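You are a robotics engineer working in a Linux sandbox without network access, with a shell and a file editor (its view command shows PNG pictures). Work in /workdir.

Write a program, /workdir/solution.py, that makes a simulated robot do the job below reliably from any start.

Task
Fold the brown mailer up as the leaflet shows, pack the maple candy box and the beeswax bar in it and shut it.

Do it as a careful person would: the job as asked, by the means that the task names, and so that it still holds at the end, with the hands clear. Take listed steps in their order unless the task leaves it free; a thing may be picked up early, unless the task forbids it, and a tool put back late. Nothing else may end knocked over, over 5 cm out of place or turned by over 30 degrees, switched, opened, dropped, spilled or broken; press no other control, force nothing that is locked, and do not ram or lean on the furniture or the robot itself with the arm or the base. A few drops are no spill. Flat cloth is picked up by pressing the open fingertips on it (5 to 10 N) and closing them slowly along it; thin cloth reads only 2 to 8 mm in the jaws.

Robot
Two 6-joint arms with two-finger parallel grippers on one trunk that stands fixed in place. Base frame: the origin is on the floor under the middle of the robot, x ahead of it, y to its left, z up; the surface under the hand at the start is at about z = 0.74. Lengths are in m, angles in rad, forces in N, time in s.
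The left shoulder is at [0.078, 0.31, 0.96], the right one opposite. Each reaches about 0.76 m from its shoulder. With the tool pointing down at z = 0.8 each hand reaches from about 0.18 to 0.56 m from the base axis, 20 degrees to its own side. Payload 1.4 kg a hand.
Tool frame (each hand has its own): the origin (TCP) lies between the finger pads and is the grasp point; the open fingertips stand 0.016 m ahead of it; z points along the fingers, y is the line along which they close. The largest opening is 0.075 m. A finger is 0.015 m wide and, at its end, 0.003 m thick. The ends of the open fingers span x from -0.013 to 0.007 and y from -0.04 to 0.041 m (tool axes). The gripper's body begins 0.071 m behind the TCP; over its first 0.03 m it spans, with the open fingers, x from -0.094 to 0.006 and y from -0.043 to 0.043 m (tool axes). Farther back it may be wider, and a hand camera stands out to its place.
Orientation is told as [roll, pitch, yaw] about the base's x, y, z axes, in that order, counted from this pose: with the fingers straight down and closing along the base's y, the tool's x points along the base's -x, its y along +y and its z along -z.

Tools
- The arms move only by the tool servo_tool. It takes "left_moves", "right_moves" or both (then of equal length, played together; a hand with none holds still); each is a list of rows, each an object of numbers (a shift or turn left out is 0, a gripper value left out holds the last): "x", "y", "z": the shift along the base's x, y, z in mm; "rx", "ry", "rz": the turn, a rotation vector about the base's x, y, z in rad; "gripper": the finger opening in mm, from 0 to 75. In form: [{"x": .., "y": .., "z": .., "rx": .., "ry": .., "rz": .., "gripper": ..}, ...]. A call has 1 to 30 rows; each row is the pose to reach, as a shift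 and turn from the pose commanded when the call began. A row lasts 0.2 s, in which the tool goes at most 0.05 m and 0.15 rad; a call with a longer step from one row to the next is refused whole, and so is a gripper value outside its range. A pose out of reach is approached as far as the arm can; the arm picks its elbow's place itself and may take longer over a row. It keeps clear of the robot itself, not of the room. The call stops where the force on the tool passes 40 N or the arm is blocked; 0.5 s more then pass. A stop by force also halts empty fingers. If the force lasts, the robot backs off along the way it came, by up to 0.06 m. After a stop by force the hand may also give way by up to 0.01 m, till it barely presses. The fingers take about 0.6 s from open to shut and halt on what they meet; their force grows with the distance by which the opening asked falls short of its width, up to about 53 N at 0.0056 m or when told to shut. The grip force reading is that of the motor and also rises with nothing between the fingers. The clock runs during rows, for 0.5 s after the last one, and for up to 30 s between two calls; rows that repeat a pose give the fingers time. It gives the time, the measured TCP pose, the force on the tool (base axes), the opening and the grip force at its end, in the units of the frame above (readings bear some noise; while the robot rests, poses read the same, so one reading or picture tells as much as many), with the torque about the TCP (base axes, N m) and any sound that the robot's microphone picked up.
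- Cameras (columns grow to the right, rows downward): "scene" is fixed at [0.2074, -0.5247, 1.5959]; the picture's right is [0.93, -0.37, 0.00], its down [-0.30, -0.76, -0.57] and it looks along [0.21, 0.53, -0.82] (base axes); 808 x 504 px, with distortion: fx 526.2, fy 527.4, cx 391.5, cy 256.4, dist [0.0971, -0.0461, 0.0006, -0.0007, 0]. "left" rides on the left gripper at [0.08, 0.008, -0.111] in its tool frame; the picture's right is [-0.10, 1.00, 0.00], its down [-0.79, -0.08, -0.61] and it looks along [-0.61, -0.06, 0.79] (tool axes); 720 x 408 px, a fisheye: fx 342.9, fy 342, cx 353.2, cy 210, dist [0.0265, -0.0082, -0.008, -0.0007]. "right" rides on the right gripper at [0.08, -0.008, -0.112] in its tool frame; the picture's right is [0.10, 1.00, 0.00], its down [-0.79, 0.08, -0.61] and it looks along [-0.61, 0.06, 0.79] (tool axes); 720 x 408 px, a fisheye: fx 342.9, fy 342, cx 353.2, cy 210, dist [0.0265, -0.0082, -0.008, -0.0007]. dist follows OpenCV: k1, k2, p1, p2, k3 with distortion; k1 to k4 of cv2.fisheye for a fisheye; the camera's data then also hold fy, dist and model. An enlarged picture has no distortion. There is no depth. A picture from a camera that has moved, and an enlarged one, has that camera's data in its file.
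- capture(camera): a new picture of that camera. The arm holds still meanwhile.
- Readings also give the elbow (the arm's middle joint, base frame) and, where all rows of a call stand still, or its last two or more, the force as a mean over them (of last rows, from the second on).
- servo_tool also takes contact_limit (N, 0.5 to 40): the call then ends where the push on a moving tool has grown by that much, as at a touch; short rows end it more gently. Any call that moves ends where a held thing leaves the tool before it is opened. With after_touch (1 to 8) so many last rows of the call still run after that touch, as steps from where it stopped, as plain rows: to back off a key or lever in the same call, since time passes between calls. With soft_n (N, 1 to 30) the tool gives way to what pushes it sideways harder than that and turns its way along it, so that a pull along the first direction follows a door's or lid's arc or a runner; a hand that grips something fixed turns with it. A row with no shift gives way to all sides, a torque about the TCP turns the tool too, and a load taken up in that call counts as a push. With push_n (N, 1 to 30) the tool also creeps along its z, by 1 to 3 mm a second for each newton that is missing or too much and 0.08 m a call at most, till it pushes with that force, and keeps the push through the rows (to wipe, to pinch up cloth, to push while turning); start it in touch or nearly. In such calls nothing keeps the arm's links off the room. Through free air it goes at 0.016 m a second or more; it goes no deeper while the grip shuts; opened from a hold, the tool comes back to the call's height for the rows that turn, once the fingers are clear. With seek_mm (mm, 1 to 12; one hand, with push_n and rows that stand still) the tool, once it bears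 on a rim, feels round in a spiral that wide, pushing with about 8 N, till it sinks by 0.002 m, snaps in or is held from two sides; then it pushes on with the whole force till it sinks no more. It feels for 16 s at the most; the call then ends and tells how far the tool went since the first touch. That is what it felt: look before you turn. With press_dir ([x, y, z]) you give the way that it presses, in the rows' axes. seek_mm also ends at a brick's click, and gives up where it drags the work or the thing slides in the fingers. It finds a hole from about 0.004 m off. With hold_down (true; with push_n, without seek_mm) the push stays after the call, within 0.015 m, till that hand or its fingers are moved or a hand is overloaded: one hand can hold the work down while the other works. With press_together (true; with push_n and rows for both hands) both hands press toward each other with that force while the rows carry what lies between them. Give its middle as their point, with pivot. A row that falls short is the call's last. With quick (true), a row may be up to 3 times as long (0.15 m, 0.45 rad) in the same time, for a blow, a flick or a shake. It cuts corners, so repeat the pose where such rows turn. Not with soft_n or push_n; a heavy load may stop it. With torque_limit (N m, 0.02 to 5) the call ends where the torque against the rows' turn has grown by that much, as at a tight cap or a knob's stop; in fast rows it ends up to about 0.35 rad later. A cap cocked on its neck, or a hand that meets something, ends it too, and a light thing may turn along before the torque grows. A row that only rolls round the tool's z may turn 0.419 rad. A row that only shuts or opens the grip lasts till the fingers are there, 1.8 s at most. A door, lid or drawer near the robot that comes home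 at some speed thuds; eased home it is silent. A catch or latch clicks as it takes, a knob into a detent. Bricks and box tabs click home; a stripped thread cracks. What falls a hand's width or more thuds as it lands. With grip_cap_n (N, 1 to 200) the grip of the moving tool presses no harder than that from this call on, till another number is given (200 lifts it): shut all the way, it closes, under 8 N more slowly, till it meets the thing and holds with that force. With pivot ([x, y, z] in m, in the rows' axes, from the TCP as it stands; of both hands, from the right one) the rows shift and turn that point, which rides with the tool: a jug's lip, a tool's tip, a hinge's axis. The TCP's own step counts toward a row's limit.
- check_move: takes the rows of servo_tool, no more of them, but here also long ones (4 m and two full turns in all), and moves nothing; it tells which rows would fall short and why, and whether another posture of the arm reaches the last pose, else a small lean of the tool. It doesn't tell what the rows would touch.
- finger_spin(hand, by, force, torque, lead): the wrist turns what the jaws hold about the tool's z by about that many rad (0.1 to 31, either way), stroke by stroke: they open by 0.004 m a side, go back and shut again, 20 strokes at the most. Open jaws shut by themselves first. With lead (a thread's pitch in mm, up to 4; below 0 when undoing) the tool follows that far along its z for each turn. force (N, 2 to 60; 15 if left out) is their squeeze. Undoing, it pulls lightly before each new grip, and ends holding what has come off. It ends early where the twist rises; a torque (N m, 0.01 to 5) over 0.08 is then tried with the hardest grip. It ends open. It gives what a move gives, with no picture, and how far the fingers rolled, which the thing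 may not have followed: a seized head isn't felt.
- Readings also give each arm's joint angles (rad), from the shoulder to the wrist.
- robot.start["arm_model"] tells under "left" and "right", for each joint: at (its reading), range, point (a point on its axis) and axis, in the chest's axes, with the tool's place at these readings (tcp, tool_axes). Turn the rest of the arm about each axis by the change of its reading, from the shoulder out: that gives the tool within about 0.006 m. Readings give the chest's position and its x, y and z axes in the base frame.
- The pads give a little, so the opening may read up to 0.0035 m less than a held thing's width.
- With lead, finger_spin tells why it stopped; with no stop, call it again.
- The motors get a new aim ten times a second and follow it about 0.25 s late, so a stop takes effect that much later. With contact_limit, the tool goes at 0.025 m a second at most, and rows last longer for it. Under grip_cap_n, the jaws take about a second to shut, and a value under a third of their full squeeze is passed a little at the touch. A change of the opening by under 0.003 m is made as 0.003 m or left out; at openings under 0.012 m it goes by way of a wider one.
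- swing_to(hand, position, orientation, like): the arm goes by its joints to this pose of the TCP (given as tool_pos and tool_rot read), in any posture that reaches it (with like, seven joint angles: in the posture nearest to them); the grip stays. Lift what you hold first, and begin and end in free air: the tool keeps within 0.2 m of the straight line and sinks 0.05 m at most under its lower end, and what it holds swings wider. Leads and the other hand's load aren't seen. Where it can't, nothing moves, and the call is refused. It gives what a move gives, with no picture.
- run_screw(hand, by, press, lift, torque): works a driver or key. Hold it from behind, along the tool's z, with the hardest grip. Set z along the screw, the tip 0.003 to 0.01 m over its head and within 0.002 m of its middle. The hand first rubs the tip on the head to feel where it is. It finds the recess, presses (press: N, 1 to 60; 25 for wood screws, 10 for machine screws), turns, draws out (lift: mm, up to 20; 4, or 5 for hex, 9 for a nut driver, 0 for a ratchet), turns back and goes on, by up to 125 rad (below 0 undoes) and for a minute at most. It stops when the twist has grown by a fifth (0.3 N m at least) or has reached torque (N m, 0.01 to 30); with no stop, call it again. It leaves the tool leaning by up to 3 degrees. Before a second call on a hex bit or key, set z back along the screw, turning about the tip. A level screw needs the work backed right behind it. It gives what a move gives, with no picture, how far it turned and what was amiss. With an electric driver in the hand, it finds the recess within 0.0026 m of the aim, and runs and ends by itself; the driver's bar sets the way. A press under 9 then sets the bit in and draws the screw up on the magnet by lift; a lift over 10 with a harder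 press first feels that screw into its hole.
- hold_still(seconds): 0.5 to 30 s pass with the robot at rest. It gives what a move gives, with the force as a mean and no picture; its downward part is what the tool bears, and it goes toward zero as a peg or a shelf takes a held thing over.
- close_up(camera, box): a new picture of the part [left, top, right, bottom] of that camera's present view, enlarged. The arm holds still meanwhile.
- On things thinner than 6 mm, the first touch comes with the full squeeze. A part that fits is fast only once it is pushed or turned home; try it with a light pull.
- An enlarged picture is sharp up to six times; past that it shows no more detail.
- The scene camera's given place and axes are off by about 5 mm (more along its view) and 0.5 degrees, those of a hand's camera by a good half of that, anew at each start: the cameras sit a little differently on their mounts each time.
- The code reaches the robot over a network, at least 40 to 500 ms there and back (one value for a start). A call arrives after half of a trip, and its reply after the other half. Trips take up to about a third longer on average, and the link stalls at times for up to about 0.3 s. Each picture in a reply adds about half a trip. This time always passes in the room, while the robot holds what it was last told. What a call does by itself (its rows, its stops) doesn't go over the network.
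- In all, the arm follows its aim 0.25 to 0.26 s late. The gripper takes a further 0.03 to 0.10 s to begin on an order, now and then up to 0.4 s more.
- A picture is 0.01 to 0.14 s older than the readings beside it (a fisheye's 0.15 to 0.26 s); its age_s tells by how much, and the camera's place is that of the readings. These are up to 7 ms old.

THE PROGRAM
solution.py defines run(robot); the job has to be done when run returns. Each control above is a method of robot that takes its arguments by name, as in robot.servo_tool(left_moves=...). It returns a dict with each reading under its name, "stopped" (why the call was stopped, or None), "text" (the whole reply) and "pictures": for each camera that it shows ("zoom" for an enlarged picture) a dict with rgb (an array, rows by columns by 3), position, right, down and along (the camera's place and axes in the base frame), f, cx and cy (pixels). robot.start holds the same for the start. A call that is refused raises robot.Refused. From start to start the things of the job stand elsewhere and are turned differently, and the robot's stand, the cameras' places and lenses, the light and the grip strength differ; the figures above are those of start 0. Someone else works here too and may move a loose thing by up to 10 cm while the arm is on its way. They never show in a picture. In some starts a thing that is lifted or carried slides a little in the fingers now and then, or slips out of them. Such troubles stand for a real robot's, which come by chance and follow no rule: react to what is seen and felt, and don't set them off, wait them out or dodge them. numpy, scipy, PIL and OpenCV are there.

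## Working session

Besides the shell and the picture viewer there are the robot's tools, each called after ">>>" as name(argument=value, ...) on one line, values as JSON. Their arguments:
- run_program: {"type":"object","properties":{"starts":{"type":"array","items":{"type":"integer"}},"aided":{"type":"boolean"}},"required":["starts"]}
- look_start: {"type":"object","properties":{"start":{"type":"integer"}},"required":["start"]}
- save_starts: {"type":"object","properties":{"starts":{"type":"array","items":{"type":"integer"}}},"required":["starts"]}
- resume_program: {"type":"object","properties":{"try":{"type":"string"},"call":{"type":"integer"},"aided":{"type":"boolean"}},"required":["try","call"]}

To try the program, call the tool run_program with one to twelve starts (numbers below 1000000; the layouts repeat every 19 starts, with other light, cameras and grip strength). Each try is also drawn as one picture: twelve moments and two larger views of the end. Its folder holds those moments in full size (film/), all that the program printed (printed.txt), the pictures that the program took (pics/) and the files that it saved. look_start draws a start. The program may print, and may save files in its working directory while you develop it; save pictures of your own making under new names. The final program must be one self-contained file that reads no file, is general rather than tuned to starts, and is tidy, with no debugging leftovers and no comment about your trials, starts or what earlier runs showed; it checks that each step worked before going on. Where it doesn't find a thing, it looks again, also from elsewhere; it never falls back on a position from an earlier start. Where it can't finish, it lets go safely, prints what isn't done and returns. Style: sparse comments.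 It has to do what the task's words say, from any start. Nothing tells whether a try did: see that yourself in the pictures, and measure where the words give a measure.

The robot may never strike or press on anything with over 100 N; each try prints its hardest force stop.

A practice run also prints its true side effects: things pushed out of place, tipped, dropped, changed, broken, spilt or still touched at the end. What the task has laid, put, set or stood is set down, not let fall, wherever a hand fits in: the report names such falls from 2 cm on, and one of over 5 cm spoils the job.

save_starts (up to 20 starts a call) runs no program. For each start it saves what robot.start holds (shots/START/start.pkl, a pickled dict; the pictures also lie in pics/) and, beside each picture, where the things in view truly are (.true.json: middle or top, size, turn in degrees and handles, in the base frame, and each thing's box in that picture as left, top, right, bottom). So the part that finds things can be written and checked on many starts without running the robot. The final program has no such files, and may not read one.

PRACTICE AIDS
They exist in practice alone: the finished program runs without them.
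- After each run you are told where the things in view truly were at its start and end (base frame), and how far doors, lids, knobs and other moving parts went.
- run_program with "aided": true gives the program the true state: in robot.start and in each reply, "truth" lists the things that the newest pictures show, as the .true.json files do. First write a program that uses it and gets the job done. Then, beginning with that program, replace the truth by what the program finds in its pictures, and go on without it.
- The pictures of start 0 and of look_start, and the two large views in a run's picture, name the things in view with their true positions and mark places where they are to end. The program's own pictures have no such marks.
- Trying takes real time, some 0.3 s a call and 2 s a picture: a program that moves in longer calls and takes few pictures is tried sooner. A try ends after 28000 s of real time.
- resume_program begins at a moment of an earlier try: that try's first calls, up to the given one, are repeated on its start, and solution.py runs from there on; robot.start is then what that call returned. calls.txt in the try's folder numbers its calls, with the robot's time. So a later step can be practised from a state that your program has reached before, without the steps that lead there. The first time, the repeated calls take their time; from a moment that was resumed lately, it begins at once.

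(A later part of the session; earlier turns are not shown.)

```bash
cd /workdir && cat src/a_core.py src/b_motion.py
```

```text
"""Folds the mailer, packs the candy box and the beeswax bar, and shuts the lid.

Lengths are in mm and hinge angles in degrees. The mailer's frame has its origin on the table under
the middle of its base, u from the front wall toward the lid, v to the left and z up.
"""
import contextlib
import functools
import itertools
import re

import cv2
import numpy as np
from scipy.ndimage import map_coordinates
from scipy.optimize import least_squares
from scipy.spatial.transform import Rotation

TABLE = 740.0
CARD = 2.8
TIP = 16.0
DOWN = np.diag([-1.0, 1.0, -1.0])
UP = np.array([0.0, 0.0, 1.0])
LEFT, RIGHT = 1, -1


class Trouble(Exception):
    """A step did not work."""


def check(good, complaint):
    if not good:
        raise Trouble(complaint)


def retry(done, action, attempts, recover):
    complaint = 'the step had no effect'
    for attempt in range(attempts):
        if done():
            return
        if attempt: print('   RETRY', getattr(action, 'func', action).__name__, attempt)  #D
        try:
            action(min(attempt, 3))
        except Trouble as trouble:
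            complaint = trouble
            print('   TROUBLE', trouble)  #D
            recover()
    check(done(), complaint)


def turn(vector):
    return cv2.Rodrigues(np.asarray(vector, float))[0]


def turn_of(R):
    return Rotation.from_matrix(R).as_rotvec()


def Rx(deg):
    return turn([np.radians(deg), 0, 0])


def Ry(deg):
    return turn([0, np.radians(deg), 0])


def Rz(deg):
    return turn([0, 0, np.radians(deg)])


def cos(deg):
    return np.cos(np.radians(deg))


def sin(deg):
    return np.sin(np.radians(deg))


def norm(v):
    return np.linalg.norm(v, axis=-1)


# ---------------------------------------------------------------- the arms' geometry

JOINT_RANGE = np.array([[-2.58, -1.54, 0.03, -1.54, 0.03, -2.06], [2.58, 2.06, 3.05, 1.54, 3.11, 2.06]])
AXES = np.array([[0, 0, 1], [0, 1, 0], [0, 1, 0], [0, 1, 0], [0, 0, -1], [1, 0, 0]], float)
LINKS = np.array([[20, 0, 0], [0, 0, 264], [245, 0, 60], [74, 0, 0], [0, 0, 0], [182.3, 0, -44]], float)
FLANGE = np.array([[0.0, 0, 1], [0, 1, 0], [-1, 0, 0]])
RAISED = np.array([0, 0, np.pi / 2, 0, np.pi / 2, 0])


def forward(side, q):
    """Fingertip, tool axes, and each joint's point and axis."""
    p, R, points, axes = np.array([60.0, 300 * side, 960]), np.eye(3), [], []
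    for axis, link, angle in zip(AXES, LINKS, q - RAISED):
        points.append(p)
        axes.append(R @ axis)
        R = R @ turn(axis * angle)
        p = p + R @ link
    return p, R @ FLANGE, np.array(points), np.array(axes)


def inverse(side, p, R):
    """Joint angles for a fingertip pose, and the margin to their limits (negative: out of reach)."""
    R = R @ FLANGE.T
    x, y, z = p - R @ LINKS[5] - [60, 300 * side, 960]
    azimuth = np.arctan2(y, x)
    R = turn([0, 0, -azimuth]) @ R
    pitch = np.arctan2(-R[2, 0], R[0, 0])
    x, z = np.hypot(x, y) - 20 - 74 * np.cos(pitch), z + 74 * np.sin(pitch)
    upper, fore = 264, np.hypot(245, 60)
    stretch = (x * x + z * z - upper ** 2 - fore ** 2) / (2 * upper * fore)
    bend = np.arccos(np.clip(stretch, -1, 1))
    shoulder = np.arctan2(x, z) - np.arctan2(fore * np.sin(bend), upper + fore * np.cos(bend))
    elbow = bend + np.arctan2(60, 245)
    q = np.array([azimuth, shoulder, elbow, pitch - shoulder - elbow + np.pi / 2,
                  np.arccos(np.clip(R[1, 0], -1, 1)), np.arctan2(-R[1, 2], R[1, 1])])
    margin = min((q - JOINT_RANGE[0]).min(), (JOINT_RANGE[1] - q).min(), 1 - stretch)
    return np.clip(q, *JOINT_RANGE), margin


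def arm_balls(side, q, gap):
    """The arm as spheres: rows of x, y, z and radius."""
    p, R, joints, axes = forward(side, q)
    hand = [(x, s * (gap / 2 + r), z, r) for s in (-1, 1)
            for z, back, r in ((-3, -5, 2), (-12, -13, 3), (-24, -24, 4), (-38, -36, 7), (-54, -56, 10))
            for x in np.linspace(back + r, 6.5 - r, 4)]
    hand += [(x, y, -80, 16) for x in (-10, -32, -55, -78) for y in (-30, 0, 30)]
    hand += [(-44, 0, z, 30) for z in (-115, -140, -165, -185)] + [(-85, 0, -112, 16)]
    hand += [(x, 6 * side, -140, 8) for x in (0, 20, 40, 60)] + [(88, 8 * side, -137, 16)]
    hand = np.array(hand, float)
    links = [(*(joints[4] - axes[4] * d), 33) for d in (30, 55)]
    links += [(*(joints[i] + (joints[i + 1] - joints[i]) * t), 40) for i in (1, 2) for t in np.linspace(0.3, 1, 6)]
    return np.r_[np.c_[p + hand[:, :3] @ R.T, hand[:, 3]], links]


def chest_room(balls):
    x, z, radius = balls[:-12, [0, 2, 3]].T
    return (np.hypot(np.maximum(x - 180, 0), np.maximum(np.abs(z - 868) - 25, 0)) - radius).min()


def room_between(a, b):
    return (norm(a[:, None, :3] - b[None, :, :3]) - a[:, None, 3] - b[None, :, 3]).min()


# ---------------------------------------------------------------- the mailer's geometry

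def mirrored(half):
    return half + [(u, -v) for u, v in half[::-1] if v]


def blank():
    """Each panel's parent, a point on its hinge, its direction from the hinge, and its flat outline."""
    panels = {
        'base': (None, (0, 0), (1, 0), mirrored([(-54, 88.3), (54, 88.3)])),
        'front': ('base', (-54, 0), (-1, 0), mirrored([(-107, 0), (-110, 7), (-117, 10), (-117, 85), (-54, 85)])),
        'back': ('base', (54, 0), (1, 0), mirrored([(54, 85), (117.1, 85)])),
        'lid': ('back', (117.1, 0), (1, 0), mirrored([(117.1, 77), (221.6, 77)])),
        'tuck': ('lid', (221.6, 0), (1, 0), mirrored([(221.6, 72.4), (257, 72.4), (266, 70.5), (273, 66),
                                                      (277.4, 59.3), (279.2, 51)]))}
    ear = [(57.7, 85), (57.7, 130.7), (61.8, 134.7), (99, 134.7), (113.7, 110), (115.2, 85)]
    flaps = {
        'front ear': ('front', 85, [(-u, v) for u, v in ear[::-1]]),
        'back ear': ('back', 85, ear),
        'wing': ('lid', 77, [(120.5, 77), (121.5, 86), (124.5, 93), (131, 103.7), (141.2, 114.2),
                             (154.2, 124.2), (165.2, 130.9), (196.5, 130.9), (215.7, 77)]),
        'outer': ('base', 88.3, [(-55.7, 88.3), (-55.7, 151.3), (55.7, 151.3), (55.7, 88.3)]),
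        'top': ('outer', 151.3, [(-52, 151.3), (-52, 158.2), (52, 158.2), (52, 151.3)]),
        'inner': ('top', 158.2, [(-51.8, 158.2), (-48.6, 218.9), (-40.3, 218.9), (-37, 221.7), (-20.5, 221.7),
                                 (-17, 218.9), (17, 218.9), (20.5, 221.7), (37, 221.7), (40.3, 218.9),
                                 (48.6, 218.9), (51.8, 158.2)])}
    for side in (LEFT, RIGHT):
        for name, (parent, hinge, outline) in flaps.items():
            panels[name, side] = (parent if parent in panels else (parent, side), (0, side * hinge), (0, side),
                                  [(u, side * v) for u, v in outline[::side]])
    return {name: (parent, np.array([*hinge, CARD / 2]), np.array([*out, 0.0]), np.array(outline, float))
            for name, (parent, hinge, out, outline) in panels.items()}


PANELS = blank()


def rim(step):
    """Points round each panel in flat coordinates: the panel's number, the point, and the way out of the panel."""
    rows = []
    for number, (_, _, _, outline) in enumerate(PANELS.values()):
        for a, b in zip(outline, np.roll(outline, -1, 0)):
            count, along = max(1, round(norm(b - a) / step)), (b - a) / norm(b - a)
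            rows += [(number, *(a + (b - a) * (i + 0.5) / count), CARD / 2, -along[1], along[0], 0)
                     for i in range(count)]
    rows = np.array(rows)
    return rows[:, 0].astype(int), rows[:, 1:4], rows[:, 4:]


def flat_map():
    """The panel's number at each mm of the flat blank."""
    numbers = np.full((600, 600), 255, np.uint8)
    for number, (_, _, _, outline) in enumerate(PANELS.values()):
        cv2.fillPoly(numbers, [np.int32(outline[:, ::-1] + 300.5)], number)
    return numbers


RIM_PANEL, RIM, RIM_OUT = rim(3)
RIM_STARTS = np.flatnonzero(np.diff(RIM_PANEL)) + 1
FLAT = flat_map()
SOLID = cv2.erode(cv2.dilate(np.uint8(FLAT < 255), np.ones((5, 5))), np.ones((15, 15))) > 0


def rolled_wall(side):
    return {(name, side): 90 for name in ('front ear', 'back ear', 'outer', 'top', 'inner')}


class Place:
    """A frame on the table."""

    def __init__(self, x, y, yaw):
        self.origin, self.R, self.yaw = np.array([x, y, TABLE]), Rz(yaw), yaw

    def world(self, p):
        return self.origin + np.asarray(p, float) @ self.R.T

    def local(self, p):
        return (p - self.origin) @ self.R

    def frames(self):
        return {'base': (self.R, self.origin)}


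class Mailer(Place):
    """Where the mailer lies and how far each hinge is folded."""

    def __init__(self, values):
        self.values = {**{name: 0.0 for name in PANELS}, **values}
        super().__init__(self['x'], self['y'], self['yaw'])

    def __getitem__(self, key):
        return self.values[key]

    def changed(self, values):
        return Mailer({**self.values, **values})

    def moved(self, by):
        return self.changed({key: self[key] + change for key, change in by.items()})

    def toward(self, values, t):
        return self.moved({key: (value - self[key]) * t for key, value in values.items()})

    def rolled(self, side):
        """A side wall springs far out again unless its tabs hold it."""
        return self['outer', side] > 80

    def free_hinges(self):
        """The hinges that can still turn, and whose panels are wide enough to show it."""
        fast = [key for side in (LEFT, RIGHT) if self.rolled(side) for key in rolled_wall(side)]
        return [key for key in PANELS if key not in ['base', ('top', LEFT), ('top', RIGHT), *fast]]

    def frames(self):
        """For each panel, R and t that take its flat coordinates to the base frame."""
        frames = {None: (self.R, self.origin)}
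        for name, (parent, hinge, out, _) in PANELS.items():
            R, t = frames[parent]
            folded = R @ turn(np.radians(self[name]) * np.array([out[1], -out[0], 0]))
            frames[name] = folded, t + (R - folded) @ hinge
        del frames[None]
        return frames

    def point(self, panel, u, v, z, side):
        """Where a point of the flat blank has got to, in the mailer's frame with v counted toward side."""
        R, t = self.frames()[panel]
        return self.local(R @ [u, v * side, z] + t) * [1, side, 1]

    def placed(self, panels, points):
        R, t = map(np.array, zip(*self.frames().values()))
        return np.einsum('nij,...nj->...ni', R[panels], points) + t[panels]

    def balls(self):
        points = self.placed(RIM_PANEL[::5], RIM[::5])
        return np.c_[points, np.full(len(points), 3)]


class Item:
    """A thing to pack: its size, its colour as weights on warmth and redness, and where it was last seen."""

    def __init__(self, name, size, colour):
        self.name, self.size, self.colour = name, np.array(size, float), colour
        self.corners, self.place = (np.indices((2, 2, 2)).reshape(3, -1).T - [0.5, 0.5, 0]) * size, None

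    def balls(self):
        points = np.array([(u, v, 0) for u in (-0.4, 0, 0.4) for v in (-0.25, 0.25)]) * self.size
        return np.c_[self.place.world(points), np.full(len(points), 20)]

# ---------------------------------------------------------------- moving the arms

STIFFNESS = np.array([80, 80, 80, 10, 10, 10.0])
DEADBAND = np.array([5.5, 7.7, 2, 12, 9.5, 11]) * 1e-3
DEADBAND_PER_LOAD = np.array([0, 1.7, 2.5, 5, 18, 0]) * 1e-3
SAG = np.array([0, 0.37, 0.47, 0, 5, 0]) * 1e-3
GIVE = np.array([0.05, 0.05, 0.03, 0.27, 0.2, 0.15])
PLAY = np.array([0.12, 0, 0, 0.13, 0.15, 0.06])
WEIGHTS = (np.arange(6)[:, None] <= [1, 2, 3, 5]) * [14.4, 9.6, 8.5, 6.9]
USUAL_TRIM = np.array([0] * 10 + [-0.85] + [0] * 6)
TRIM_SPREAD = np.array([0.8, 0.5, 0.5, 3, 3, 3, 15, 8, 5, 0.3, 0.2, 2.5, 2.5, 2.5, 0.3, 0.3, 0.3])


class Aim:
    """A pose of the point between the fingertips, the opening, the force to press with, and mm a row."""

    def __init__(self, p, R, gap, force=(0, 0, 0), pace=35, back=0):
        self.p, self.R, self.gap, self.pace = np.array(p, float), R, gap, pace
        self.force, self.back = np.array(force, float), back

    def toward(self, other, t):
        return Aim(self.p + (other.p - self.p) * t, turn(turn_of(other.R @ self.R.T) * t) @ self.R,
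                   self.gap + (other.gap - self.gap) * t, self.force + (other.force - self.force) * t,
                   back=max(self.back, other.back))

    def steps_to(self, other, length, angle):
        return max(norm(other.p - self.p) / length, norm(turn_of(other.R @ self.R.T)) / angle,
                   norm(other.force - self.force) / 4, abs(other.gap - self.gap) / 25)

    def shifted(self, by=(0, 0, 0), gap=None, force=(0, 0, 0), pace=35):
        return Aim(self.p + by, self.R, self.gap if gap is None else gap, force, pace)

    def turned(self, pivot, R):
        return Aim(pivot + R @ (self.p - pivot), R @ self.R, self.gap, R @ self.force, self.pace)

    def row(self, start):
        shift = self.p - start.p - (self.R - start.R)[:, 2] * TIP
        values = np.r_[shift, turn_of(self.R @ start.R.T), np.clip(self.gap, 0, 75)]
        return dict(zip(('x', 'y', 'z', 'rx', 'ry', 'rz', 'gripper'), map(float, values)))


class Arm:
    """One arm. Its trim holds what the motors' readings miss: six joint offsets, a shift of the hand,
    a tilt of the arm's foot, and a shift and turn of the camera on its mount."""

    def __init__(self, side, start):
        self.side, self.name = side, 'left' if side == LEFT else 'right'
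        self.trim = USUAL_TRIM.copy()
        model = start['arm_model'][self.name]
        R = Rotation.from_matrix(np.array(model['tool_axes']).T).as_matrix()
        self.sent = Aim((np.array(model['tcp']) + start['chest position']) * 1000 + R[:, 2] * TIP, R, 75)
        self.read(start)
        self.take_over(self.sent)
        view = View(start['pictures'][self.name])
        self.mount = (view.p - self.reading.p) @ self.reading.R, self.reading.R.T @ view.R

    def read(self, reply):
        R = Rotation.from_euler('xyz', reply[self.name + '_tool_rot']).as_matrix() @ DOWN
        self.gap = reply[self.name + '_finger_gap'] * 1000
        self.reading = Aim(np.array(reply[self.name + '_tool_pos']) * 1000 + R[:, 2] * TIP, R, self.gap)
        self.motors = inverse(self.side, self.reading.p, R)[0]
        self.torque = STIFFNESS * (inverse(self.side, self.sent.p, self.sent.R)[0] - self.motors)
        self.q = self.motors + self.error(self.motors, self.torque, self.trim)
        self.p, self.R = forward(self.side, self.q)[:2]
        self.force = np.array(reply[self.name + '_wrist_force'])

    def has_card(self):
        return 1 < self.gap < 6

    def holds(self, item):
        return abs(self.gap - item.size[1]) < 5

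    def weight(self, q):
        """The torque that gravity puts on each joint."""
        p, R, joints, axes = forward(self.side, q)
        centres = np.array([joints[1:3].mean(0), joints[2:4].mean(0), joints[4], p + R @ [-44, 0, -120]])
        levers = WEIGHTS @ centres - WEIGHTS.sum(1)[:, None] * joints
        return (np.cross(UP, levers) * axes).sum(1) / 1000

    def error(self, motors, torque, trim):
        """How far the joints truly stand from the motors."""
        p, _, joints, axes = forward(self.side, motors)
        jacobian = np.r_[np.cross(axes, p - joints).T, axes.T]
        tilt = np.radians([*trim[9:11], 0])
        shift, lean = np.linalg.solve(jacobian, np.c_[[*trim[6:9], 0, 0, 0], [*np.cross(tilt, p - joints[0]), *tilt]]).T
        load = self.weight(motors) - torque
        return (np.radians(trim[:6] + GIVE * load + PLAY * np.tanh(load / 0.1))
                + shift / max(1, np.abs(shift).max() / 0.168) + lean)

    def motors_for(self, q, torque=0):
        motors = q
        for _ in range(3):
            motors = q - self.error(motors, torque, self.trim)
        return motors

    def camera(self, motors, torque, trim):
        p, R = forward(self.side, motors + self.error(motors, torque, trim))[:2]
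        return p + R @ (self.mount[0] + trim[11:14]), R @ turn(np.radians(trim[14:])) @ self.mount[1]

    def balls(self, aim):
        return arm_balls(self.side, inverse(self.side, aim.p, aim.R)[0], aim.gap)

    def room(self, aim):
        """Roughly how many mm the aim stays off the joints' limits and the robot's chest."""
        q, margin = inverse(self.side, aim.p, aim.R)
        if margin < 0:
            return 200 * margin
        motors = q - self.error(q, 0, self.trim)
        margin = min(margin, (motors - JOINT_RANGE[0]).min(), (JOINT_RANGE[1] - motors).min())
        return min(200 * margin, *(chest_room(arm_balls(self.side, angles, aim.gap)) for angles in (q, motors)))

    def take_over(self, commanded):
        self.sent, self.aim = commanded, Aim(self.p, self.R, commanded.gap)
        self.last_q, self.heading = self.q, np.zeros(6)

    def command(self, aim):
        """The pose to command so that soft, sticky joints come to the aim and press as it asks."""
        q = inverse(self.side, aim.p, aim.R)[0]
        self.heading = np.clip(self.heading + (q - self.last_q) / 0.002, -1, 1)
        self.last_q = q
        p, _, joints, axes = forward(self.side, q)
        weight = self.weight(q)
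        lead = (DEADBAND + DEADBAND_PER_LOAD * np.abs(weight)) * self.heading - SAG * weight
        torque = np.cross(axes, p - aim.R[:, 2] * aim.back - joints) @ aim.force / 1000 + STIFFNESS * lead
        return Aim(*forward(self.side, self.motors_for(q, torque) + torque / STIFFNESS)[:2], aim.gap)


class Hands:
    def __init__(self, robot):
        self.robot, self.clicks = robot, 0
        self.left, self.right = self.arms = [Arm(side, robot.start) for side in (LEFT, RIGHT)]

    def other(self, arm):
        return self.right if arm is self.left else self.left

    def call(self, control, **arguments):
        try:
            return getattr(self.robot, control)(**arguments)
        except self.robot.Refused as refusal:
            raise Trouble(refusal) from refusal

    def read(self, reply):
        self.reply = reply
        self.clicks += str(reply.get('heard')).count('click')
        for arm in self.arms:
            arm.read(reply)

    def wait(self, seconds):
        self.read(self.call('hold_still', seconds=seconds))

    def settle(self, arm):
        """A stop leaves the commanded pose unknown by a little; this sets it anew, in free air."""
        self.read(self.call(
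            'swing_to', hand=arm.name, position=((arm.sent.p - arm.sent.R[:, 2] * TIP) / 1000).tolist(),
            orientation=Rotation.from_matrix(arm.sent.R @ DOWN).as_euler('xyz').tolist()))

    def go(self, arm, *aims, **options):
        self.move({arm: aims}, **options)

    def move(self, paths, rest=0, carrying=False, **options):
        """Takes each arm through its aims."""
        dev_move(self, paths)  #D
        for arm, aims in paths.items():
            check(min(map(arm.room, aims)) > min(0, arm.room(arm.aim) - 1), f'the {arm.name} arm cannot reach')
        commands = []
        for leg in range(max(map(len, paths.values()))):
            goals = {arm: aims[min(leg, len(aims) - 1)] for arm, aims in paths.items()}
            count = int(max(arm.aim.steps_to(goal, goal.pace, 0.125) for arm, goal in goals.items()) - 1e-6) + 1
            commands += [[arm.command(arm.aim.toward(goals[arm], (i + 1) / count)) if arm in goals else arm.sent
                          for arm in self.arms] for i in range(count)]
            for arm in goals:
                arm.aim = goals[arm]
        commands, moving = commands + commands[-1:] * rest, list(paths)
        while commands:
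            rows = [[arm.sent for arm in self.arms]]
            for command in commands:
                pairs = list(zip(rows[-1], command))
                parts = int(max(a.steps_to(b, 46, 0.145) for a, b in pairs) - 1e-6) + 1
                rows += [[a.toward(b, (k + 1) / parts) for a, b in pairs] for k in range(parts)]
            rows, commands = rows[1:31], rows[31:]
            self.send(moving, rows, **options)
            if self.reply['stopped']:
                slid, moving = re.search(r'stopped in row (\d+).*held thing left', self.reply['text']), self.arms
                for arm in self.arms:
                    arm.sent = arm.reading.shifted(gap=arm.sent.gap)
                check(slid and not carrying, self.reply['stopped'])
                commands = rows[int(slid[1]):] + commands or rows[-1:]
                options.pop('grip_cap_n', None)
            check('out of reach' not in self.reply['text'], 'an arm fell short')

    def send(self, moving, rows, **options):
        for arm, commands in zip(self.arms, zip(*rows)):
            if arm in moving:
                options[arm.name + '_moves'] = [command.row(arm.sent) for command in commands]
        reply = self.call('servo_tool', **options)
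        self.left.sent, self.right.sent = rows[-1]
        self.read(reply)
```

```bash
cd /workdir && cat src/d_job.py; sed -n 280,322p src/e_job.py
```

```text
# ---------------------------------------------------------------- knowing the table and getting about

SURVEY = [(330, 200, 200, 0, 0, 45), (305, 140, 190, 10, -15, 0), (400, 250, 170, 0, 10, 100),
          (450, 150, 90, 25, 15, 80), (340, 300, 110, 0, -5, 75), (290, 150, 75, 30, -15, 50),
          (330, 90, 90, 55, -10, 10), (350, 100, 130, 35, -10, -25), (400, 80, 70, 45, 10, 60),
          (310, 130, 70, 30, 0, 110), (380, 200, 70, 5, 10, 70), (350, 170, 150, 15, 0, 90)]
SEARCH = [(380, 330, 170, 0, 0, 0), (360, 250, 190, 0, 0, -45), (420, 400, 170, 0, 0, 60), (330, 330, 160, 0, -15, 0)]
ROOM = Place(0, 0, 0)


class Workplace(Hands):
    """The hands, and what is known of the table: m is the mailer, seen its last measure, hope what is to change."""

    def __init__(self, robot):
        super().__init__(robot)
        self.items = [Item('maple candy box', (92, 54, 18), (0, 8)), Item('beeswax bar', (86, 40, 17), (1.8, -2.7))]
        self.m = self.seen = self.far = None
        self.hope, self.leeway, self.bare = {}, 14, np.zeros(GRID.shape[:2], bool)

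    def at(self, arm, u, v, z, out=0, near=0, spin=0, yaw=0, roll=0, gap=0, finger=0, force=(0, 0, 0), pace=30,
           back=0, m=None, panel='base'):
        """An aim in the mailer's frame, or riding on one of its panels, with v counted toward the arm's own side.

        The hand leans out to that side and near to the robot; finger picks the pad that goes to the point."""
        (axes, origin), side = (m or self.m).frames()[panel], arm.side
        R = axes @ Ry(-roll) @ Rz(yaw * side) @ Rx(-out * side) @ Ry(-near) @ Rz(-spin * side) @ DOWN
        return Aim(origin + axes @ [u, v * side, z] - R[:, 1] * side * finger * gap / 2, R, gap,
                   axes @ (np.array(force) * [1, side, 1]), pace, back)

    def where(self, arm, finger=0):
        return self.m.local(arm.p + arm.R[:, 1] * arm.side * finger * arm.gap / 2) * [1, arm.side, 1]

    def route(self, arm, goal, obstacles, load=0):
        """The shortest of some detours that keeps clear of the obstacles and within reach."""
        def state(aim):
            balls = arm.balls(aim)
            x, _, z, radius = balls.T
            return balls[:, :3], np.array([room_between(np.r_[balls, [[*aim.p, load]]], obstacles), arm.room(aim) - 5,
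                                           (z - radius).min() - TABLE + 8,
                                           (self.far + 0.25 * (z - TABLE) - x - radius).min()])

        start = arm.aim.shifted()
        ends = [state(start), state(goal)]

        @functools.cache
        def cost(a, b):
            steps, total = a.steps_to(b, 25, 0.15), 0
            for t in np.linspace(0, 1, int(steps) + 2)[1:]:
                points, rooms = state(a.toward(b, t))
                wanted = np.min([end_rooms + 0.2 * norm(points - end).max() for end, end_rooms in ends], 0)
                total += (np.maximum(np.minimum(wanted, 28) - rooms, 0) ** 2).sum() / 25
            return total + steps

        def detours(aim):
            back, out = -aim.R[:, 2], np.array([0, arm.side, 0])
            return [aim] + [aim.shifted(by, pace=28) for by in (
                back * 45, back * 100, UP * 45, UP * 95, UP * 45 + out * 70, UP * 20 + out * 150)]

        best, way = np.inf, None
        for least, a, b in sorted(((cost(start, a) + a.steps_to(b, 25, 0.15) + cost(b, goal), a, b) for a, b in
                                   itertools.product(detours(start), detours(goal))), key=lambda row: row[0]):
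            if least < best and cost(start, a) + cost(a, b) + cost(b, goal) < best:
                best, way = cost(start, a) + cost(a, b) + cost(b, goal), [start, a, b.shifted(pace=28), goal]
                bad = best - least  #D
        if bad > 25: print(f'   route {arm.name} bad {bad:.0f}', ends[0][1], ends[1][1])  #D
        return way

    def travel(self, goals, load=None, **options):
        """Takes the arms to their goals through free air."""
        things = [self.m.balls()] + [item.balls() for item in self.items if item.place and item is not load]
        paths = {}
        for arm, goal in goals.items():
            other = self.other(arm)
            obstacles = np.concatenate([*things, other.balls(goals.get(other, other.aim))])
            paths[arm] = self.route(arm, goal.shifted(pace=22), obstacles, 45 if load else 0)
        self.move(paths, carrying=bool(load), **options)

    def lift(self, arm, by=25):
        self.go(arm, arm.aim.shifted(), arm.aim.shifted(UP * by, pace=15))

    def let_go(self):
        """Eases off wherever the hands have got to, opens them and draws them back."""
        def ease(arm):
            return [arm.aim.shifted()] * 5 + [arm.aim.shifted(gap=min(75, arm.gap + 12))]

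        def withdraw(arm):
            ways = [arm.aim.shifted(UP * up - arm.aim.R[:, 2] * back, pace=15)
                    for back, up in ((70, 15), (40, 40), (0, 50), (0, 0))]
            return [max(ways, key=lambda aim: min(25, arm.room(aim)))]

        for path, arms, cap in ((ease, self.arms, 10), (withdraw, self.arms[:1], 200), (withdraw, self.arms[1:], 200)):
            for arm in arms:
                arm.take_over(arm.sent)
            with contextlib.suppress(Trouble):
                self.move({arm: path(arm) for arm in arms}, rest=2, grip_cap_n=cap)

    def view(self, arm):
        reply = self.call('capture', camera=arm.name)
        view = View(reply['pictures'][arm.name], arm.camera(arm.motors, arm.torque, arm.trim))
        view.arms = np.concatenate([arm_balls(each.side, each.q, each.gap) for each in self.arms])  #D
        dev_view(self, arm, view)  #D
        return view

    def pose_both(self, *posture, middle=0):
        self.move({arm: [self.at(arm, *posture, gap=75, m=Place(0, middle, 0))] for arm in self.arms}, rest=2)

    def find_mailer(self, attempt):
        self.pose_both(300 + 30 * attempt, 400 + 30 * attempt, 200)
        scene = View(self.call('capture', camera='scene')['pictures']['scene'])
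        self.pose_both(330, 200 + 20 * attempt, 200, 0, 0, 70)
        self.m = find_blank([scene, *map(self.view, self.arms)])
        m, count = fit(self.m, [scene], {'x': 30, 'y': 30, 'yaw': 10})
        print('blank', np.array([[each[k] for k in ('x', 'y', 'yaw')] for each in (self.m, m)]).ravel(), count)  #D
        if count > 80:
            self.m = m
        self.calibrate([6, 6, 0.4] if count > 80 else [25, 25, 5])
        self.survey()

    def calibrate(self, spread):
        """Finds both arms' trims, and the blank's place within that spread, from pictures of the flat blank."""
        shots = []
        for number, posture in enumerate(SURVEY):
            self.pose_both(*posture, middle=np.clip(0.4 * self.m['y'], -50, 50) + (0, 70, -70)[number % 3])
            for arm in self.arms:
                view = self.view(arm)
                if fit(self.m, [view], {}, (25, 5), (50, 40, 30, 30, 20, 14, 10, 6, 3, 3))[1] > 150:
                    shots.append((arm, arm.motors, arm.torque, self.m.local(view.p), self.m.R.T @ view.R))

        def unpack(x):
            trims = dict(zip(self.arms, USUAL_TRIM + x[3:].reshape(2, -1) * TRIM_SPREAD))
            return trims, self.m.changed({k: self.m[k] + d for k, d in zip(('x', 'y', 'yaw'), x[:3] * spread)})

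        def misses(x):
            trims, m = unpack(x)
            rows = [x]
            for arm, motors, torque, p_seen, R_seen in shots:
                p, R = arm.camera(motors, torque, trims[arm])
                rows += [(m.local(p + R[:, 2] * 150) - p_seen - R_seen[:, 2] * 150) / 0.7,
                         np.degrees(turn_of(m.R.T @ R @ R_seen.T)) / 0.12]
            return np.concatenate(rows)

        solution = least_squares(misses, np.zeros(3 + 2 * len(USUAL_TRIM)), loss='soft_l1', f_scale=2, ftol=1e-3)
        print('cal', len(shots), np.sqrt(np.mean(solution.fun ** 2)).round(2), np.abs(solution.fun).mean().round(2))  #D
        check(len(shots) >= 16 and np.abs(solution.fun).mean() < 1.5, 'the pictures of the blank disagree')
        trims, self.m = unpack(solution.x)
        self.seen = self.m
        for arm in self.arms:
            arm.trim = trims[arm]
            arm.read(self.reply)
            arm.take_over(arm.sent)
        gauge(self)  #D

    def survey(self):
        """Maps the bare table and finds the items."""
        errors = {item: 3.5 for item in self.items}
        for number, posture in enumerate([(350, 110, 150, 0, 10, 0)] + SEARCH):
            if number > 1 and max(errors.values()) < 3:
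                break
            self.pose_both(*posture)
            for view in map(self.view, self.arms):
                self.bare |= sample(view.warmth, view.pixels(GRID)) < -0.1
                for item in self.items:
                    error, place = find_item(item, view)
                    if error < errors[item]:
                        errors[item], item.place = error, place
        bare = cv2.morphologyEx(self.bare.astype(np.uint8), cv2.MORPH_OPEN, np.ones((3, 3)))
        for thing in [self.m] + [item for item in self.items if item.place]:
            cells = cv2.convexHull(np.int32((thing.balls()[:, :3] - GRID[0, 0])[:, 1::-1] / CELL))
            cv2.fillConvexPoly(bare, cells, 1)
        self.bare = cv2.morphologyEx(bare, cv2.MORPH_CLOSE, np.ones((11, 11))) > 0
        ahead = (GRID[..., 0] > 500) & (np.abs(GRID[..., 1] + 50) < 100)
        self.far = GRID[ahead & ~self.bare][:, 0].min(initial=900)
        print('far', self.far, [round(e, 1) for e in errors.values()]); cv2.imwrite('bare.png', self.bare * np.uint8(255))  #D

    def look(self):
        """Measures the mailer anew from both sides, and returns the views from above."""
        hope, self.hope = self.hope, {}
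        self.m = self.seen.changed(hope)
        for aside in (0, 30, -25):
            over, views = Place(np.clip(self.m['x'] + 60 * cos(self.m['back']), 370, 470) + abs(aside),
                                np.clip(self.m['y'] + aside, -120, 120), np.clip(self.m['yaw'], -10, 10)), []
            for posture in ((-42, 130, 275, 9, 18, 90), (10, 190, 140, 33, 0, 90)):
                self.travel({arm: self.at(arm, *posture, gap=75, m=over) for arm in self.arms}, rest=2)
                views += map(self.view, self.arms)
            kept = [keep(view) for view in views]  #D
            self.m, misfit = measure(self.seen, hope, views, self.bare)
            for side in filter(self.m.rolled, (LEFT, RIGHT)):
                self.m = self.m.changed(rolled_wall(side))
            dev_look(self, kept, hope, misfit)  #D
            if misfit < 5000:
                self.seen = self.m
                return views[:2]
        raise Trouble('the mailer has no shape that can be made out')

    def bring(self, x, y, yaw):
        """Slides the mailer to where both hands can work on it."""
        goal = {'x': x, 'y': y, 'yaw': yaw}
        for _ in range(8):
            leeway, self.leeway = self.leeway, 14
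            if max(np.hypot(x - self.m['x'], y - self.m['y']), 2.8 * abs(yaw - self.m['yaw'])) < leeway:
                return
            (self.tow if self.m['front'] > 65 else self.drag)(goal)
            say(self, 'moved')  #D
            self.look()
        raise Trouble('the mailer would not slide into place')

    def stroke(self, arm, goal, share):
        """A fingertip's best path for sliding the blank that share of its way, and how much room the arm has on it.

        The tip slips on the card, so it goes a third farther and needs card ahead of it."""
        flat = int(self.m['back'] < 10)
        spots = [(u, v) for u in (0, 20, -20, 40, -40) for v in (124, 140)[1 - flat:]] + [(80, 112), (175, 108)] * flat
        places, ways = [self.m.toward(goal, t) for t in np.linspace(0, 1.35 * share, 5)], []
        for (u, v), (out, spin) in itertools.product(spots, [(30, 0), (30, 45)] * flat + [(42, 90)]):
            way = [self.at(arm, u, v, 4 + spin / 30, out=out, spin=spin, yaw=-m.yaw * arm.side, m=m) for m in places]
            u, v, _ = self.m.local(np.linspace(way[0].p, way[0].toward(way[-1], 0.65).p, 9)).astype(int).T
            off_card = ~SOLID[np.clip(u + 300, 0, 599), np.clip(v + 300, 0, 599)] | (np.abs(u) > 50) & (not flat)
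            ways.append((min(45, arm.room(way[0]) + 15, arm.room(way[-1])) - 100 * off_card.mean(), way))
        return max(ways, key=lambda found: found[0])

    def drag(self, goal):
        """Slides the blank toward the goal with a fingertip on either side."""
        plans = {share: [self.stroke(arm, goal, share) for arm in self.arms] for share in (1, 0.7, 0.5, 0.3)}
        share = max(plans, key=lambda share: 20 * share + min(room for room, _ in plans[share]))
        shifts, paths = [way[-1].p - way[0].p for _, way in plans[share]], {}
        print('   drag', share, [(round(r), self.m.local(w[0].p).round().tolist()) for r, w in plans[share]], norm(shifts))  #D
        for arm, (_, way), shift in zip(self.arms, plans[share], shifts):
            force = max(5, 10 * norm(shift) / norm(shifts).max())
            paths[arm] = [way[0].shifted(UP * 12), way[0].shifted(pace=4), way[0].shifted(force=-force * UP),
                          *[aim.shifted(force=force * (0.55 * shift / norm(shift) - UP), pace=10) for aim in way[1:]],
                          way[-1].shifted(force=-force * UP), way[-1].shifted(), way[-1].shifted(UP * 30)]
        self.hope = {key: self.m.toward(goal, share)[key] for key in goal}
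        self.travel({arm: path[0].shifted(UP * 15) for arm, path in paths.items()})
        self.move(paths)

    def on_front(self, arm, angle, gap=0, height=33, force=0, m=None):
        return self.at(arm, -54 - height * cos(angle), 45, 1.4 + height * sin(angle), out=35, spin=90,
                       roll=90 - angle, gap=gap, force=(0, 0, -force), pace=12, m=m)

    def take_front(self, arm):
        angle = self.m['front']
        self.travel({arm: self.on_front(arm, angle, 44, 88)})
        self.go(arm, self.on_front(arm, angle, 44), self.on_front(arm, angle), rest=3)
        say(self, 'take front', arm)  #D
        check(arm.has_card(), 'the fingers missed the front wall')

    def leave_front(self, arm, m=None):
        self.go(arm, self.on_front(arm, 88, m=m), self.on_front(arm, 88, 36, m=m), self.on_front(arm, 88, 36, 88, m=m))

    def tow(self, goal):
        """Slides the box by its front wall."""
        arm, self.hope = self.left if self.m['y'] > 0 else self.right, goal
        self.stand_by(self.other(arm))
        self.take_front(arm)
        self.go(arm, *[self.on_front(arm, 88, m=self.m.toward(goal, t)) for t in np.linspace(0, 1, 4)], rest=2)
        self.leave_front(arm, self.m.changed(goal))

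    def stand_by(self, arm):
        self.travel({arm: self.at(arm, -10, 210, 110, out=25, spin=80, gap=75)})

    def bear(self, arm, aim, force):
        """Comes down on the aim from its own side and keeps pressing."""
        self.travel({arm: aim.shifted(self.m.R @ [0, 15 * arm.side, 25])})
        self.go(arm, aim.shifted(UP * 10, pace=10), aim.shifted(pace=4), aim.shifted(force=-UP * force))
        say(self, 'hold', arm)  #D
        check(norm(arm.p - aim.p) < 20, 'the holding hand slid off')

    def press(self, arm, u, v, force, yaw=0, gap=70, out=40):
        """Holds a flat panel down."""
        self.bear(arm, self.at(arm, u, v, 5, out=out, spin=90, yaw=yaw, gap=gap), force)
        for posture in SEARCH:
            self.travel({arm: self.at(arm, *posture, gap=75, m=ROOM) for arm in self.arms}, rest=2)
            error, place = min((find_item(item, self.view(arm)) for arm in self.arms), key=lambda found: found[0])
            if error < 3.5:
                item.place = place
                return
        raise Trouble(f'the {item.name} is not to be seen')

    def grips(self, item, nears):
        """The ways to grip the item, best first."""
        def merit(grip):
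            arm, place, near, out = grip
            aim = self.on_item(arm, place, 4, near=near, out=out)
            room = min(arm.room(aim), arm.room(aim.shifted(UP * 45)),
                       room_between(arm.balls(aim)[16:], self.m.balls()) + 10)
            return min(room, 30) - abs(out) / 2 - abs(near - 15) / 20 + arm.side * place.origin[1] / 100

        grip = max(((arm, Place(*item.place.origin[:2], item.place.yaw + flip), near, out) for arm in self.arms
                    for flip in (0, 180) for near in nears for out in (0, -5, 5, -10, 10)), key=merit)
        check(merit(grip) > 3, f'the {item.name} is out of reach')
        return grip

    def pick(self, item, nears):
        """Takes the item up, once a look from just above shows it where it is expected."""
        for _ in range(6):
            if not item.place:
                self.search(item)
            arm, place, near, out = self.grips(item, nears)
            self.travel({arm: self.on_item(arm, place, 45, near=near, out=out)}, rest=2)
            error, item.place = find_item(item, self.view(arm))
            dev_item(self, item, error, near, out)  #D
            if error > 3.5:
                item.place = None
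                continue
            skew = (item.place.yaw - place.yaw + 90) % 180 - 90
            if norm(item.place.origin - place.origin) > 15 or abs(skew) > 10:
                continue
            place = Place(*item.place.origin[:2], place.yaw + skew)
            aim = self.on_item(arm, place, 5 + abs(out) / 3, near=near, out=out, pace=10)
            self.go(arm, aim.shifted(UP * 25, pace=12), aim, rest=1)
            self.go(arm, aim.shifted(gap=0), grip_cap_n=10, rest=5)
            say(self, 'grip', arm)  #D
            if arm.holds(item):
```

```bash
cd /workdir && cat dev/harness.py dev/m.sh dev/ed.py dev/s.sh; cat dev/final.py
```

```text
# ---- dev harness
import sys, zlib, pickle, time, base64, traceback
np.set_printoptions(precision=1, suppress=True, linewidth=220)
TN={'front':'front wall','back':'back wall','lid':'lid','tuck':'tuck flap'}
for _s,_n in ((1,'left'),(-1,'right')):
    for _k,_t in (('front ear','front ear'),('back ear','back ear'),('outer','outer wall'),('top','wall top'),('inner','inner wall'),('wing','lid wing')): TN[_k,_s]=_n+' '+_t
def short(k): return k if isinstance(k,str) else 'RL'[k[1]>0]+''.join(w[0] for w in k[0].split())
class Proxy:
    def __init__(s,robot,n0=0):
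        s.r=robot; s.start=robot.start; s.Refused=robot.Refused; s.n=n0; s.T={}; s.seen={}; s.log=[]; s.note(robot.start); s.time=robot.start['time']
    def note(s,r):
        if 'truth' in r: s.seen={t['name']:t for t in r['truth']}; s.T.update(s.seen)
    def __getattr__(s,name):
        def f(**kw):
            r=getattr(s.r,name)(**kw); s.n+=1; s.note(r); s.time=r.get('time',s.time)
            if name in ('servo_tool','hold_still','swing_to'):
                extra=[l for l in r['text'].split('\n') if not l.startswith(('time','left_','right_','chest','left joints','right joints','stops so'))]
                extra=[l for l in extra if 'held thing left' not in l]
                if extra: print('   !!',s.n,extra)
            s.log.append((s.n,name,{k:v for k,v in r.items() if k!='pictures'}))
            return r
        return f
def true_mailer(job):
    T=job.robot.T; m=T['brown mailer']; S=job.robot.seen
    M=Mailer(dict(x=m['centre'][0]*1000,y=m['centre'][1]*1000,yaw=m['yaw']+90) | {k:T['brown mailer '+n]['now'] for k,n in TN.items() if 'brown mailer '+n in T})
    seen=[k for k,n in TN.items() if 'brown mailer '+n in S]; un=list({PANELS[k][0] for k in seen}-set(seen)-{'base'})+([] if 'brown mailer' in S else ['x','y','yaw'])
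    if un and seen:
        def res(z):
            F=M.changed(dict(zip(un,z))).frames(); r=[(z-[M[k] for k in un])*.02]
            for k in seen:
                R,t=F[k]; _,h,o,_=PANELS[k]; ax=R@[o[1],-o[0],0]; s=S['brown mailer '+TN[k]]
                r+=[np.cross(np.array(s['pivot'])*1000-R@h-t,ax),np.cross(s['axis'],ax)*60]
            return np.concatenate(r)
        M=M.changed(dict(zip(un,least_squares(res,[M[k]+.01 for k in un],diff_step=None,method='lm').x)))
        for k in un:
            if k in TN and 'brown mailer '+TN[k] in T: T['brown mailer '+TN[k]]['now']=M[k]
    return M
def say(job,tag,arm=None,finger=0):
    T=job.robot.T; m=T.get('brown mailer'); s=f'{job.robot.n:3d} {job.robot.time:5.0f}s {tag:10s}'
    if arm:
        S=np.array([1,arm.side,1]); s+=f' {arm.name[0]} {job.m.local(arm.p+arm.R[:,1]*arm.side*finger*arm.gap/2)*S} e{(arm.p-arm.aim.p)@job.m.R*S} F{arm.force@job.m.R*S} g{arm.gap:.0f}'
    if m:
        t=true_mailer(job); s+=f" | {t['x']:.0f},{t['y']:.0f},{m['centre'][2]*1000-741:.0f},{t['yaw']:.0f}d,t{m['tilt']} "+' '.join(f"{short(k)}={t[k]:.0f}"+('' if 'brown mailer '+n in job.robot.seen else '?') for k,n in TN.items() if abs(t[k]-LASTSAID.get(k,0))>1.4 or ('MARK' in tag and abs(t[k])>1.5)); LASTSAID.update({k:t[k] for k in TN if abs(t[k]-LASTSAID.get(k,0))>1.4})
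    print(s)
MARKS={}; LASTSAID={}; LOOKS=[]; DRY=False
def gauge(j):
    if j.robot.T:
        t=true_mailer(j); j.gauge=(t['x'],t['y'],j.m['x']-t['x'],j.m['y']-t['y'],j.m['yaw']-t['yaw']); print('gauge',np.array(j.gauge))
def gauged(j,p):
    x0,y0,dx,dy,da=j.gauge; return Rz(da)@(p-[x0,y0,0])+[x0+dx,y0+dy,0]
def true_now(j):
    t=true_mailer(j); p=gauged(j,t.origin); return t.changed(dict(x=p[0],y=p[1],yaw=t['yaw']+j.gauge[4]))
def keep(v): return dict(lens={k:x for k,x in v.lens.items() if k!='rgb'},jpg=cv2.imencode('.jpg',v.lens['rgb'],[1,96,cv2.IMWRITE_JPEG_SAMPLING_FACTOR,0x111111])[1],p=v.p.copy(),R=v.R.copy(),arms=v.arms)
VIEWS=[]
def dev_view(j,arm,v):
    if sys._getframe(2).f_code.co_name not in ('look','calibrate','find_mailer') and j.robot.T:
        VIEWS.append(dict(keep(v),step=j.step,by=sys._getframe(2).f_code.co_name,side=arm.side,tool=(arm.p,arm.R,arm.gap),n=j.robot.n,m=j.m.values,items=true_items(j)))
def true_items(j): return {it.name:(gauged(j,np.array(j.robot.T[it.name]['centre'])*1000),j.robot.T[it.name],it.name in j.robot.seen) for it in j.items if it.name in j.robot.T}
def dev_look(j,kept,expected,misfit):
    t=true_now(j) if j.robot.T else j.m; LOOKS.append(dict(step=j.step,views=kept,before=j.seen.values,prior=j.seen.values,truth=t.values,expected=dict(expected),n=j.robot.n,items=true_items(j)))
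    m=j.m; err=np.array([m[k]-t[k] for k in ('x','y','yaw')]); bad=' '.join(f"{short(k)} {t[k]:.0f}{m[k]-t[k]:+.0f}" for k in t.free_hinges() if abs(m[k]-t[k])>6.5)
    print('   SAW' if bad or np.abs(err).max()>2.2 or misfit>3000 else '   saw',j.step,len(LOOKS)-1,misfit,err,bad)
def dev_item(j,item,error,near,out):
    t=j.robot.T.get(item.name); s=f'   item {item.name[:5]} err {error:.1f} near {near} out {out} at {item.place.origin[:2]}'
    if t: s+=f" off {(item.place.origin-gauged(j,np.array(t['centre'])*1000))[:2]} {(item.place.yaw-t['yaw']+90)%180-90:.0f}"
    print(s)
def dev_move(j,paths):
    for arm,aims in paths.items():
        o=j.other(arm); oa=paths.get(o,[o.aim])
        r=min((arm.room(a),i) for i,a in enumerate(aims)); b=min((room_between(arm.balls(a),o.balls(oa[min(i,len(oa)-1)])),i) for i,a in enumerate(aims))
        if r[0]<15 or b[0]<10: print(f'   tight {arm.name} room {r[0]:.0f}@{r[1]} arms {b[0]:.0f}@{b[1]}',inverse(arm.side,aims[r[1]].p,aims[r[1]].R)[0].round(2).tolist())
_go=Hands.go
def fine_go(self,arm,*aims,**k):
    if 'fine' in FAULT and sys._getframe(1).f_code.co_name in FAULT:
        for i,a in enumerate(aims): _go(self,arm,a,**(k if i==len(aims)-1 else {})); say(self,f'  .{i}',arm)
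    else: _go(self,arm,*aims,**k)
Hands.go=fine_go
def plain(o):
    if isinstance(o,(Aim,Place,Arm,Item)): return ('@'+type(o).__name__,plain(o.__dict__))
    if isinstance(o,dict): return {k:plain(v) for k,v in o.items() if k not in ('rgb','robot','reply') and not (k in ('left','right') and isinstance(v,Arm))}
    if isinstance(o,list): return [plain(v) for v in o]
    return o
def unplain(o):
    if isinstance(o,tuple) and len(o)==2 and isinstance(o[0],str) and o[0][0]=='@':
        x=object.__new__(globals()[o[0][1:]]); x.__dict__.update(unplain(o[1])); return x
    if isinstance(o,dict): return {k:unplain(v) for k,v in o.items()}
    if isinstance(o,list): return [unplain(v) for v in o]
    return o
def mark(job,name):
    MARKS[name]=(job.robot.n,zlib.compress(pickle.dumps((plain(job.__dict__),job.robot.T)))); say(job,'= '+name)
TAGS='cal parkC parkB back front earsR earsL stand rollL rollR packC packB wings wingL wingR tuck shut'.split()
def restored(robot):
    d,T=pickle.loads(zlib.decompress(base64.b64decode(RESUME[2]))); job=object.__new__(Job); job.clicks=0; job.leeway=14; job.hope={}; job.__dict__.update(unplain(d)); job.seen=job.m; job.robot=robot; robot.T={**T,**robot.T}; job.left,job.right=job.arms
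    if 'graft' in FAULT:
        job.step='graft'
        for arm in job.arms:
            arm.read(robot.start); arm.sent=arm.reading.shifted(gap=75); arm.read(robot.start); arm.take_over(arm.sent)
        if 'probe' in FAULT:
            for c in ('scene','left','right'): robot.capture(camera=c)
            job.m=true_now(job)
            for arm in job.arms: say(job,'MARK',arm)
            print(robot.start['text'][:200],robot.start['stopped']); raise SystemExit
        for arm in job.arms: job.settle(arm)
        for c in ('scene','left','right'): robot.capture(camera=c)
        m=true_now(job); k=TAGS.index(RESUME[0])
        for side in (1,-1):
            if m.rolled(side) or k>=9: m=m.changed(rolled_wall(side)|{'front':89,'back':89})
        job.m=job.seen=m; job.hope={}
        for it in job.items:
            t=robot.T[it.name]; it.place=Place(*gauged(job,np.array(t['centre'])*1000)[:2],0)
        job.look()
    return job
def todo(job): return list(zip(TAGS,job.steps()))[TAGS.index(RESUME[0])+1 if RESUME else 0:TAGS.index(LAST)+1 if LAST else None]
def run(robot):
    t0=time.time()
    try: job=restored(Proxy(robot,RESUME[1])) if RESUME else Job(Proxy(robot))
    except SystemExit: return
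    try:
        for job.step,step in todo(job):
            retry(*step[1:],TRIES,job.recover); mark(job,job.step)
    except Exception as e:
        print('FAILED',job.step,e if isinstance(e,Trouble) else traceback.format_exc()[-700:]); say(job,'failed')
    pickle.dump((MARKS,job.robot.log),open('log.pkl','wb')); pickle.dump(LOOKS,open('looks.pkl','wb')); pickle.dump(VIEWS,open('views.pkl','wb'))
    print('real',round(time.time()-t0)); print(' '*2500)
python3 dev/mk.py "$@"
def edit(f,*pairs):
    f='/workdir/'+f; s=open(f).read()
    for a,b in zip(pairs[::2],pairs[1::2]):
        assert s.count(a)==1,(s.count(a),a)
        s=s.replace(a,b)
    open(f,'w').write(s)
def between(f,a,b,new):
    f='/workdir/'+f; s=open(f).read(); i=s.index(a); j=s.index(b,i) if b else len(s); open(f,'w').write(s[:i]+new+s[j:])
#!/bin/bash
# short summary of the last multi-start run (or run number $1), extra grep pattern $2
n=${1:-$(ls runs | tail -1 | cut -c1-3)}; date +%T
for d in runs/${n}_*; do echo "--- $d"; grep -E "SAW|TROUBLE|RETRY|FAILED|failed|tight|route|= shut|^real|Gave|!!${2:+|$2}" $d/printed.txt | grep -v "click, click'\]" | cut -c1-170; done
import glob,ast,builtins
src=''.join(l for f in sorted(glob.glob('src/*.py')) for l in open(f) if not l.rstrip().endswith('#D'))
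tree=ast.parse(src); open('solution.py','w').write(src)
bound={n.id for n in ast.walk(tree) if isinstance(n,ast.Name) and not isinstance(n.ctx,ast.Load)}|{n.name for n in ast.walk(tree) if isinstance(n,(ast.FunctionDef,ast.ClassDef,ast.ExceptHandler))}|{n.arg for n in ast.walk(tree) if isinstance(n,ast.arg)}|{(n.asname or n.name) for n in ast.walk(tree) if isinstance(n,ast.alias)}
used={n.id for n in ast.walk(tree) if isinstance(n,ast.Name) and isinstance(n.ctx,ast.Load)}; attrs={n.attr for n in ast.walk(tree) if isinstance(n,ast.Attribute) and isinstance(n.ctx,ast.Load)}
print('undefined',used-bound-set(dir(builtins)),'unused',bound-used-attrs,'unread attrs',{n.attr for n in ast.walk(tree) if isinstance(n,ast.Attribute)}-attrs,'lines',src.count('\n'),'widest',max(map(len,src.split('\n'))))
```

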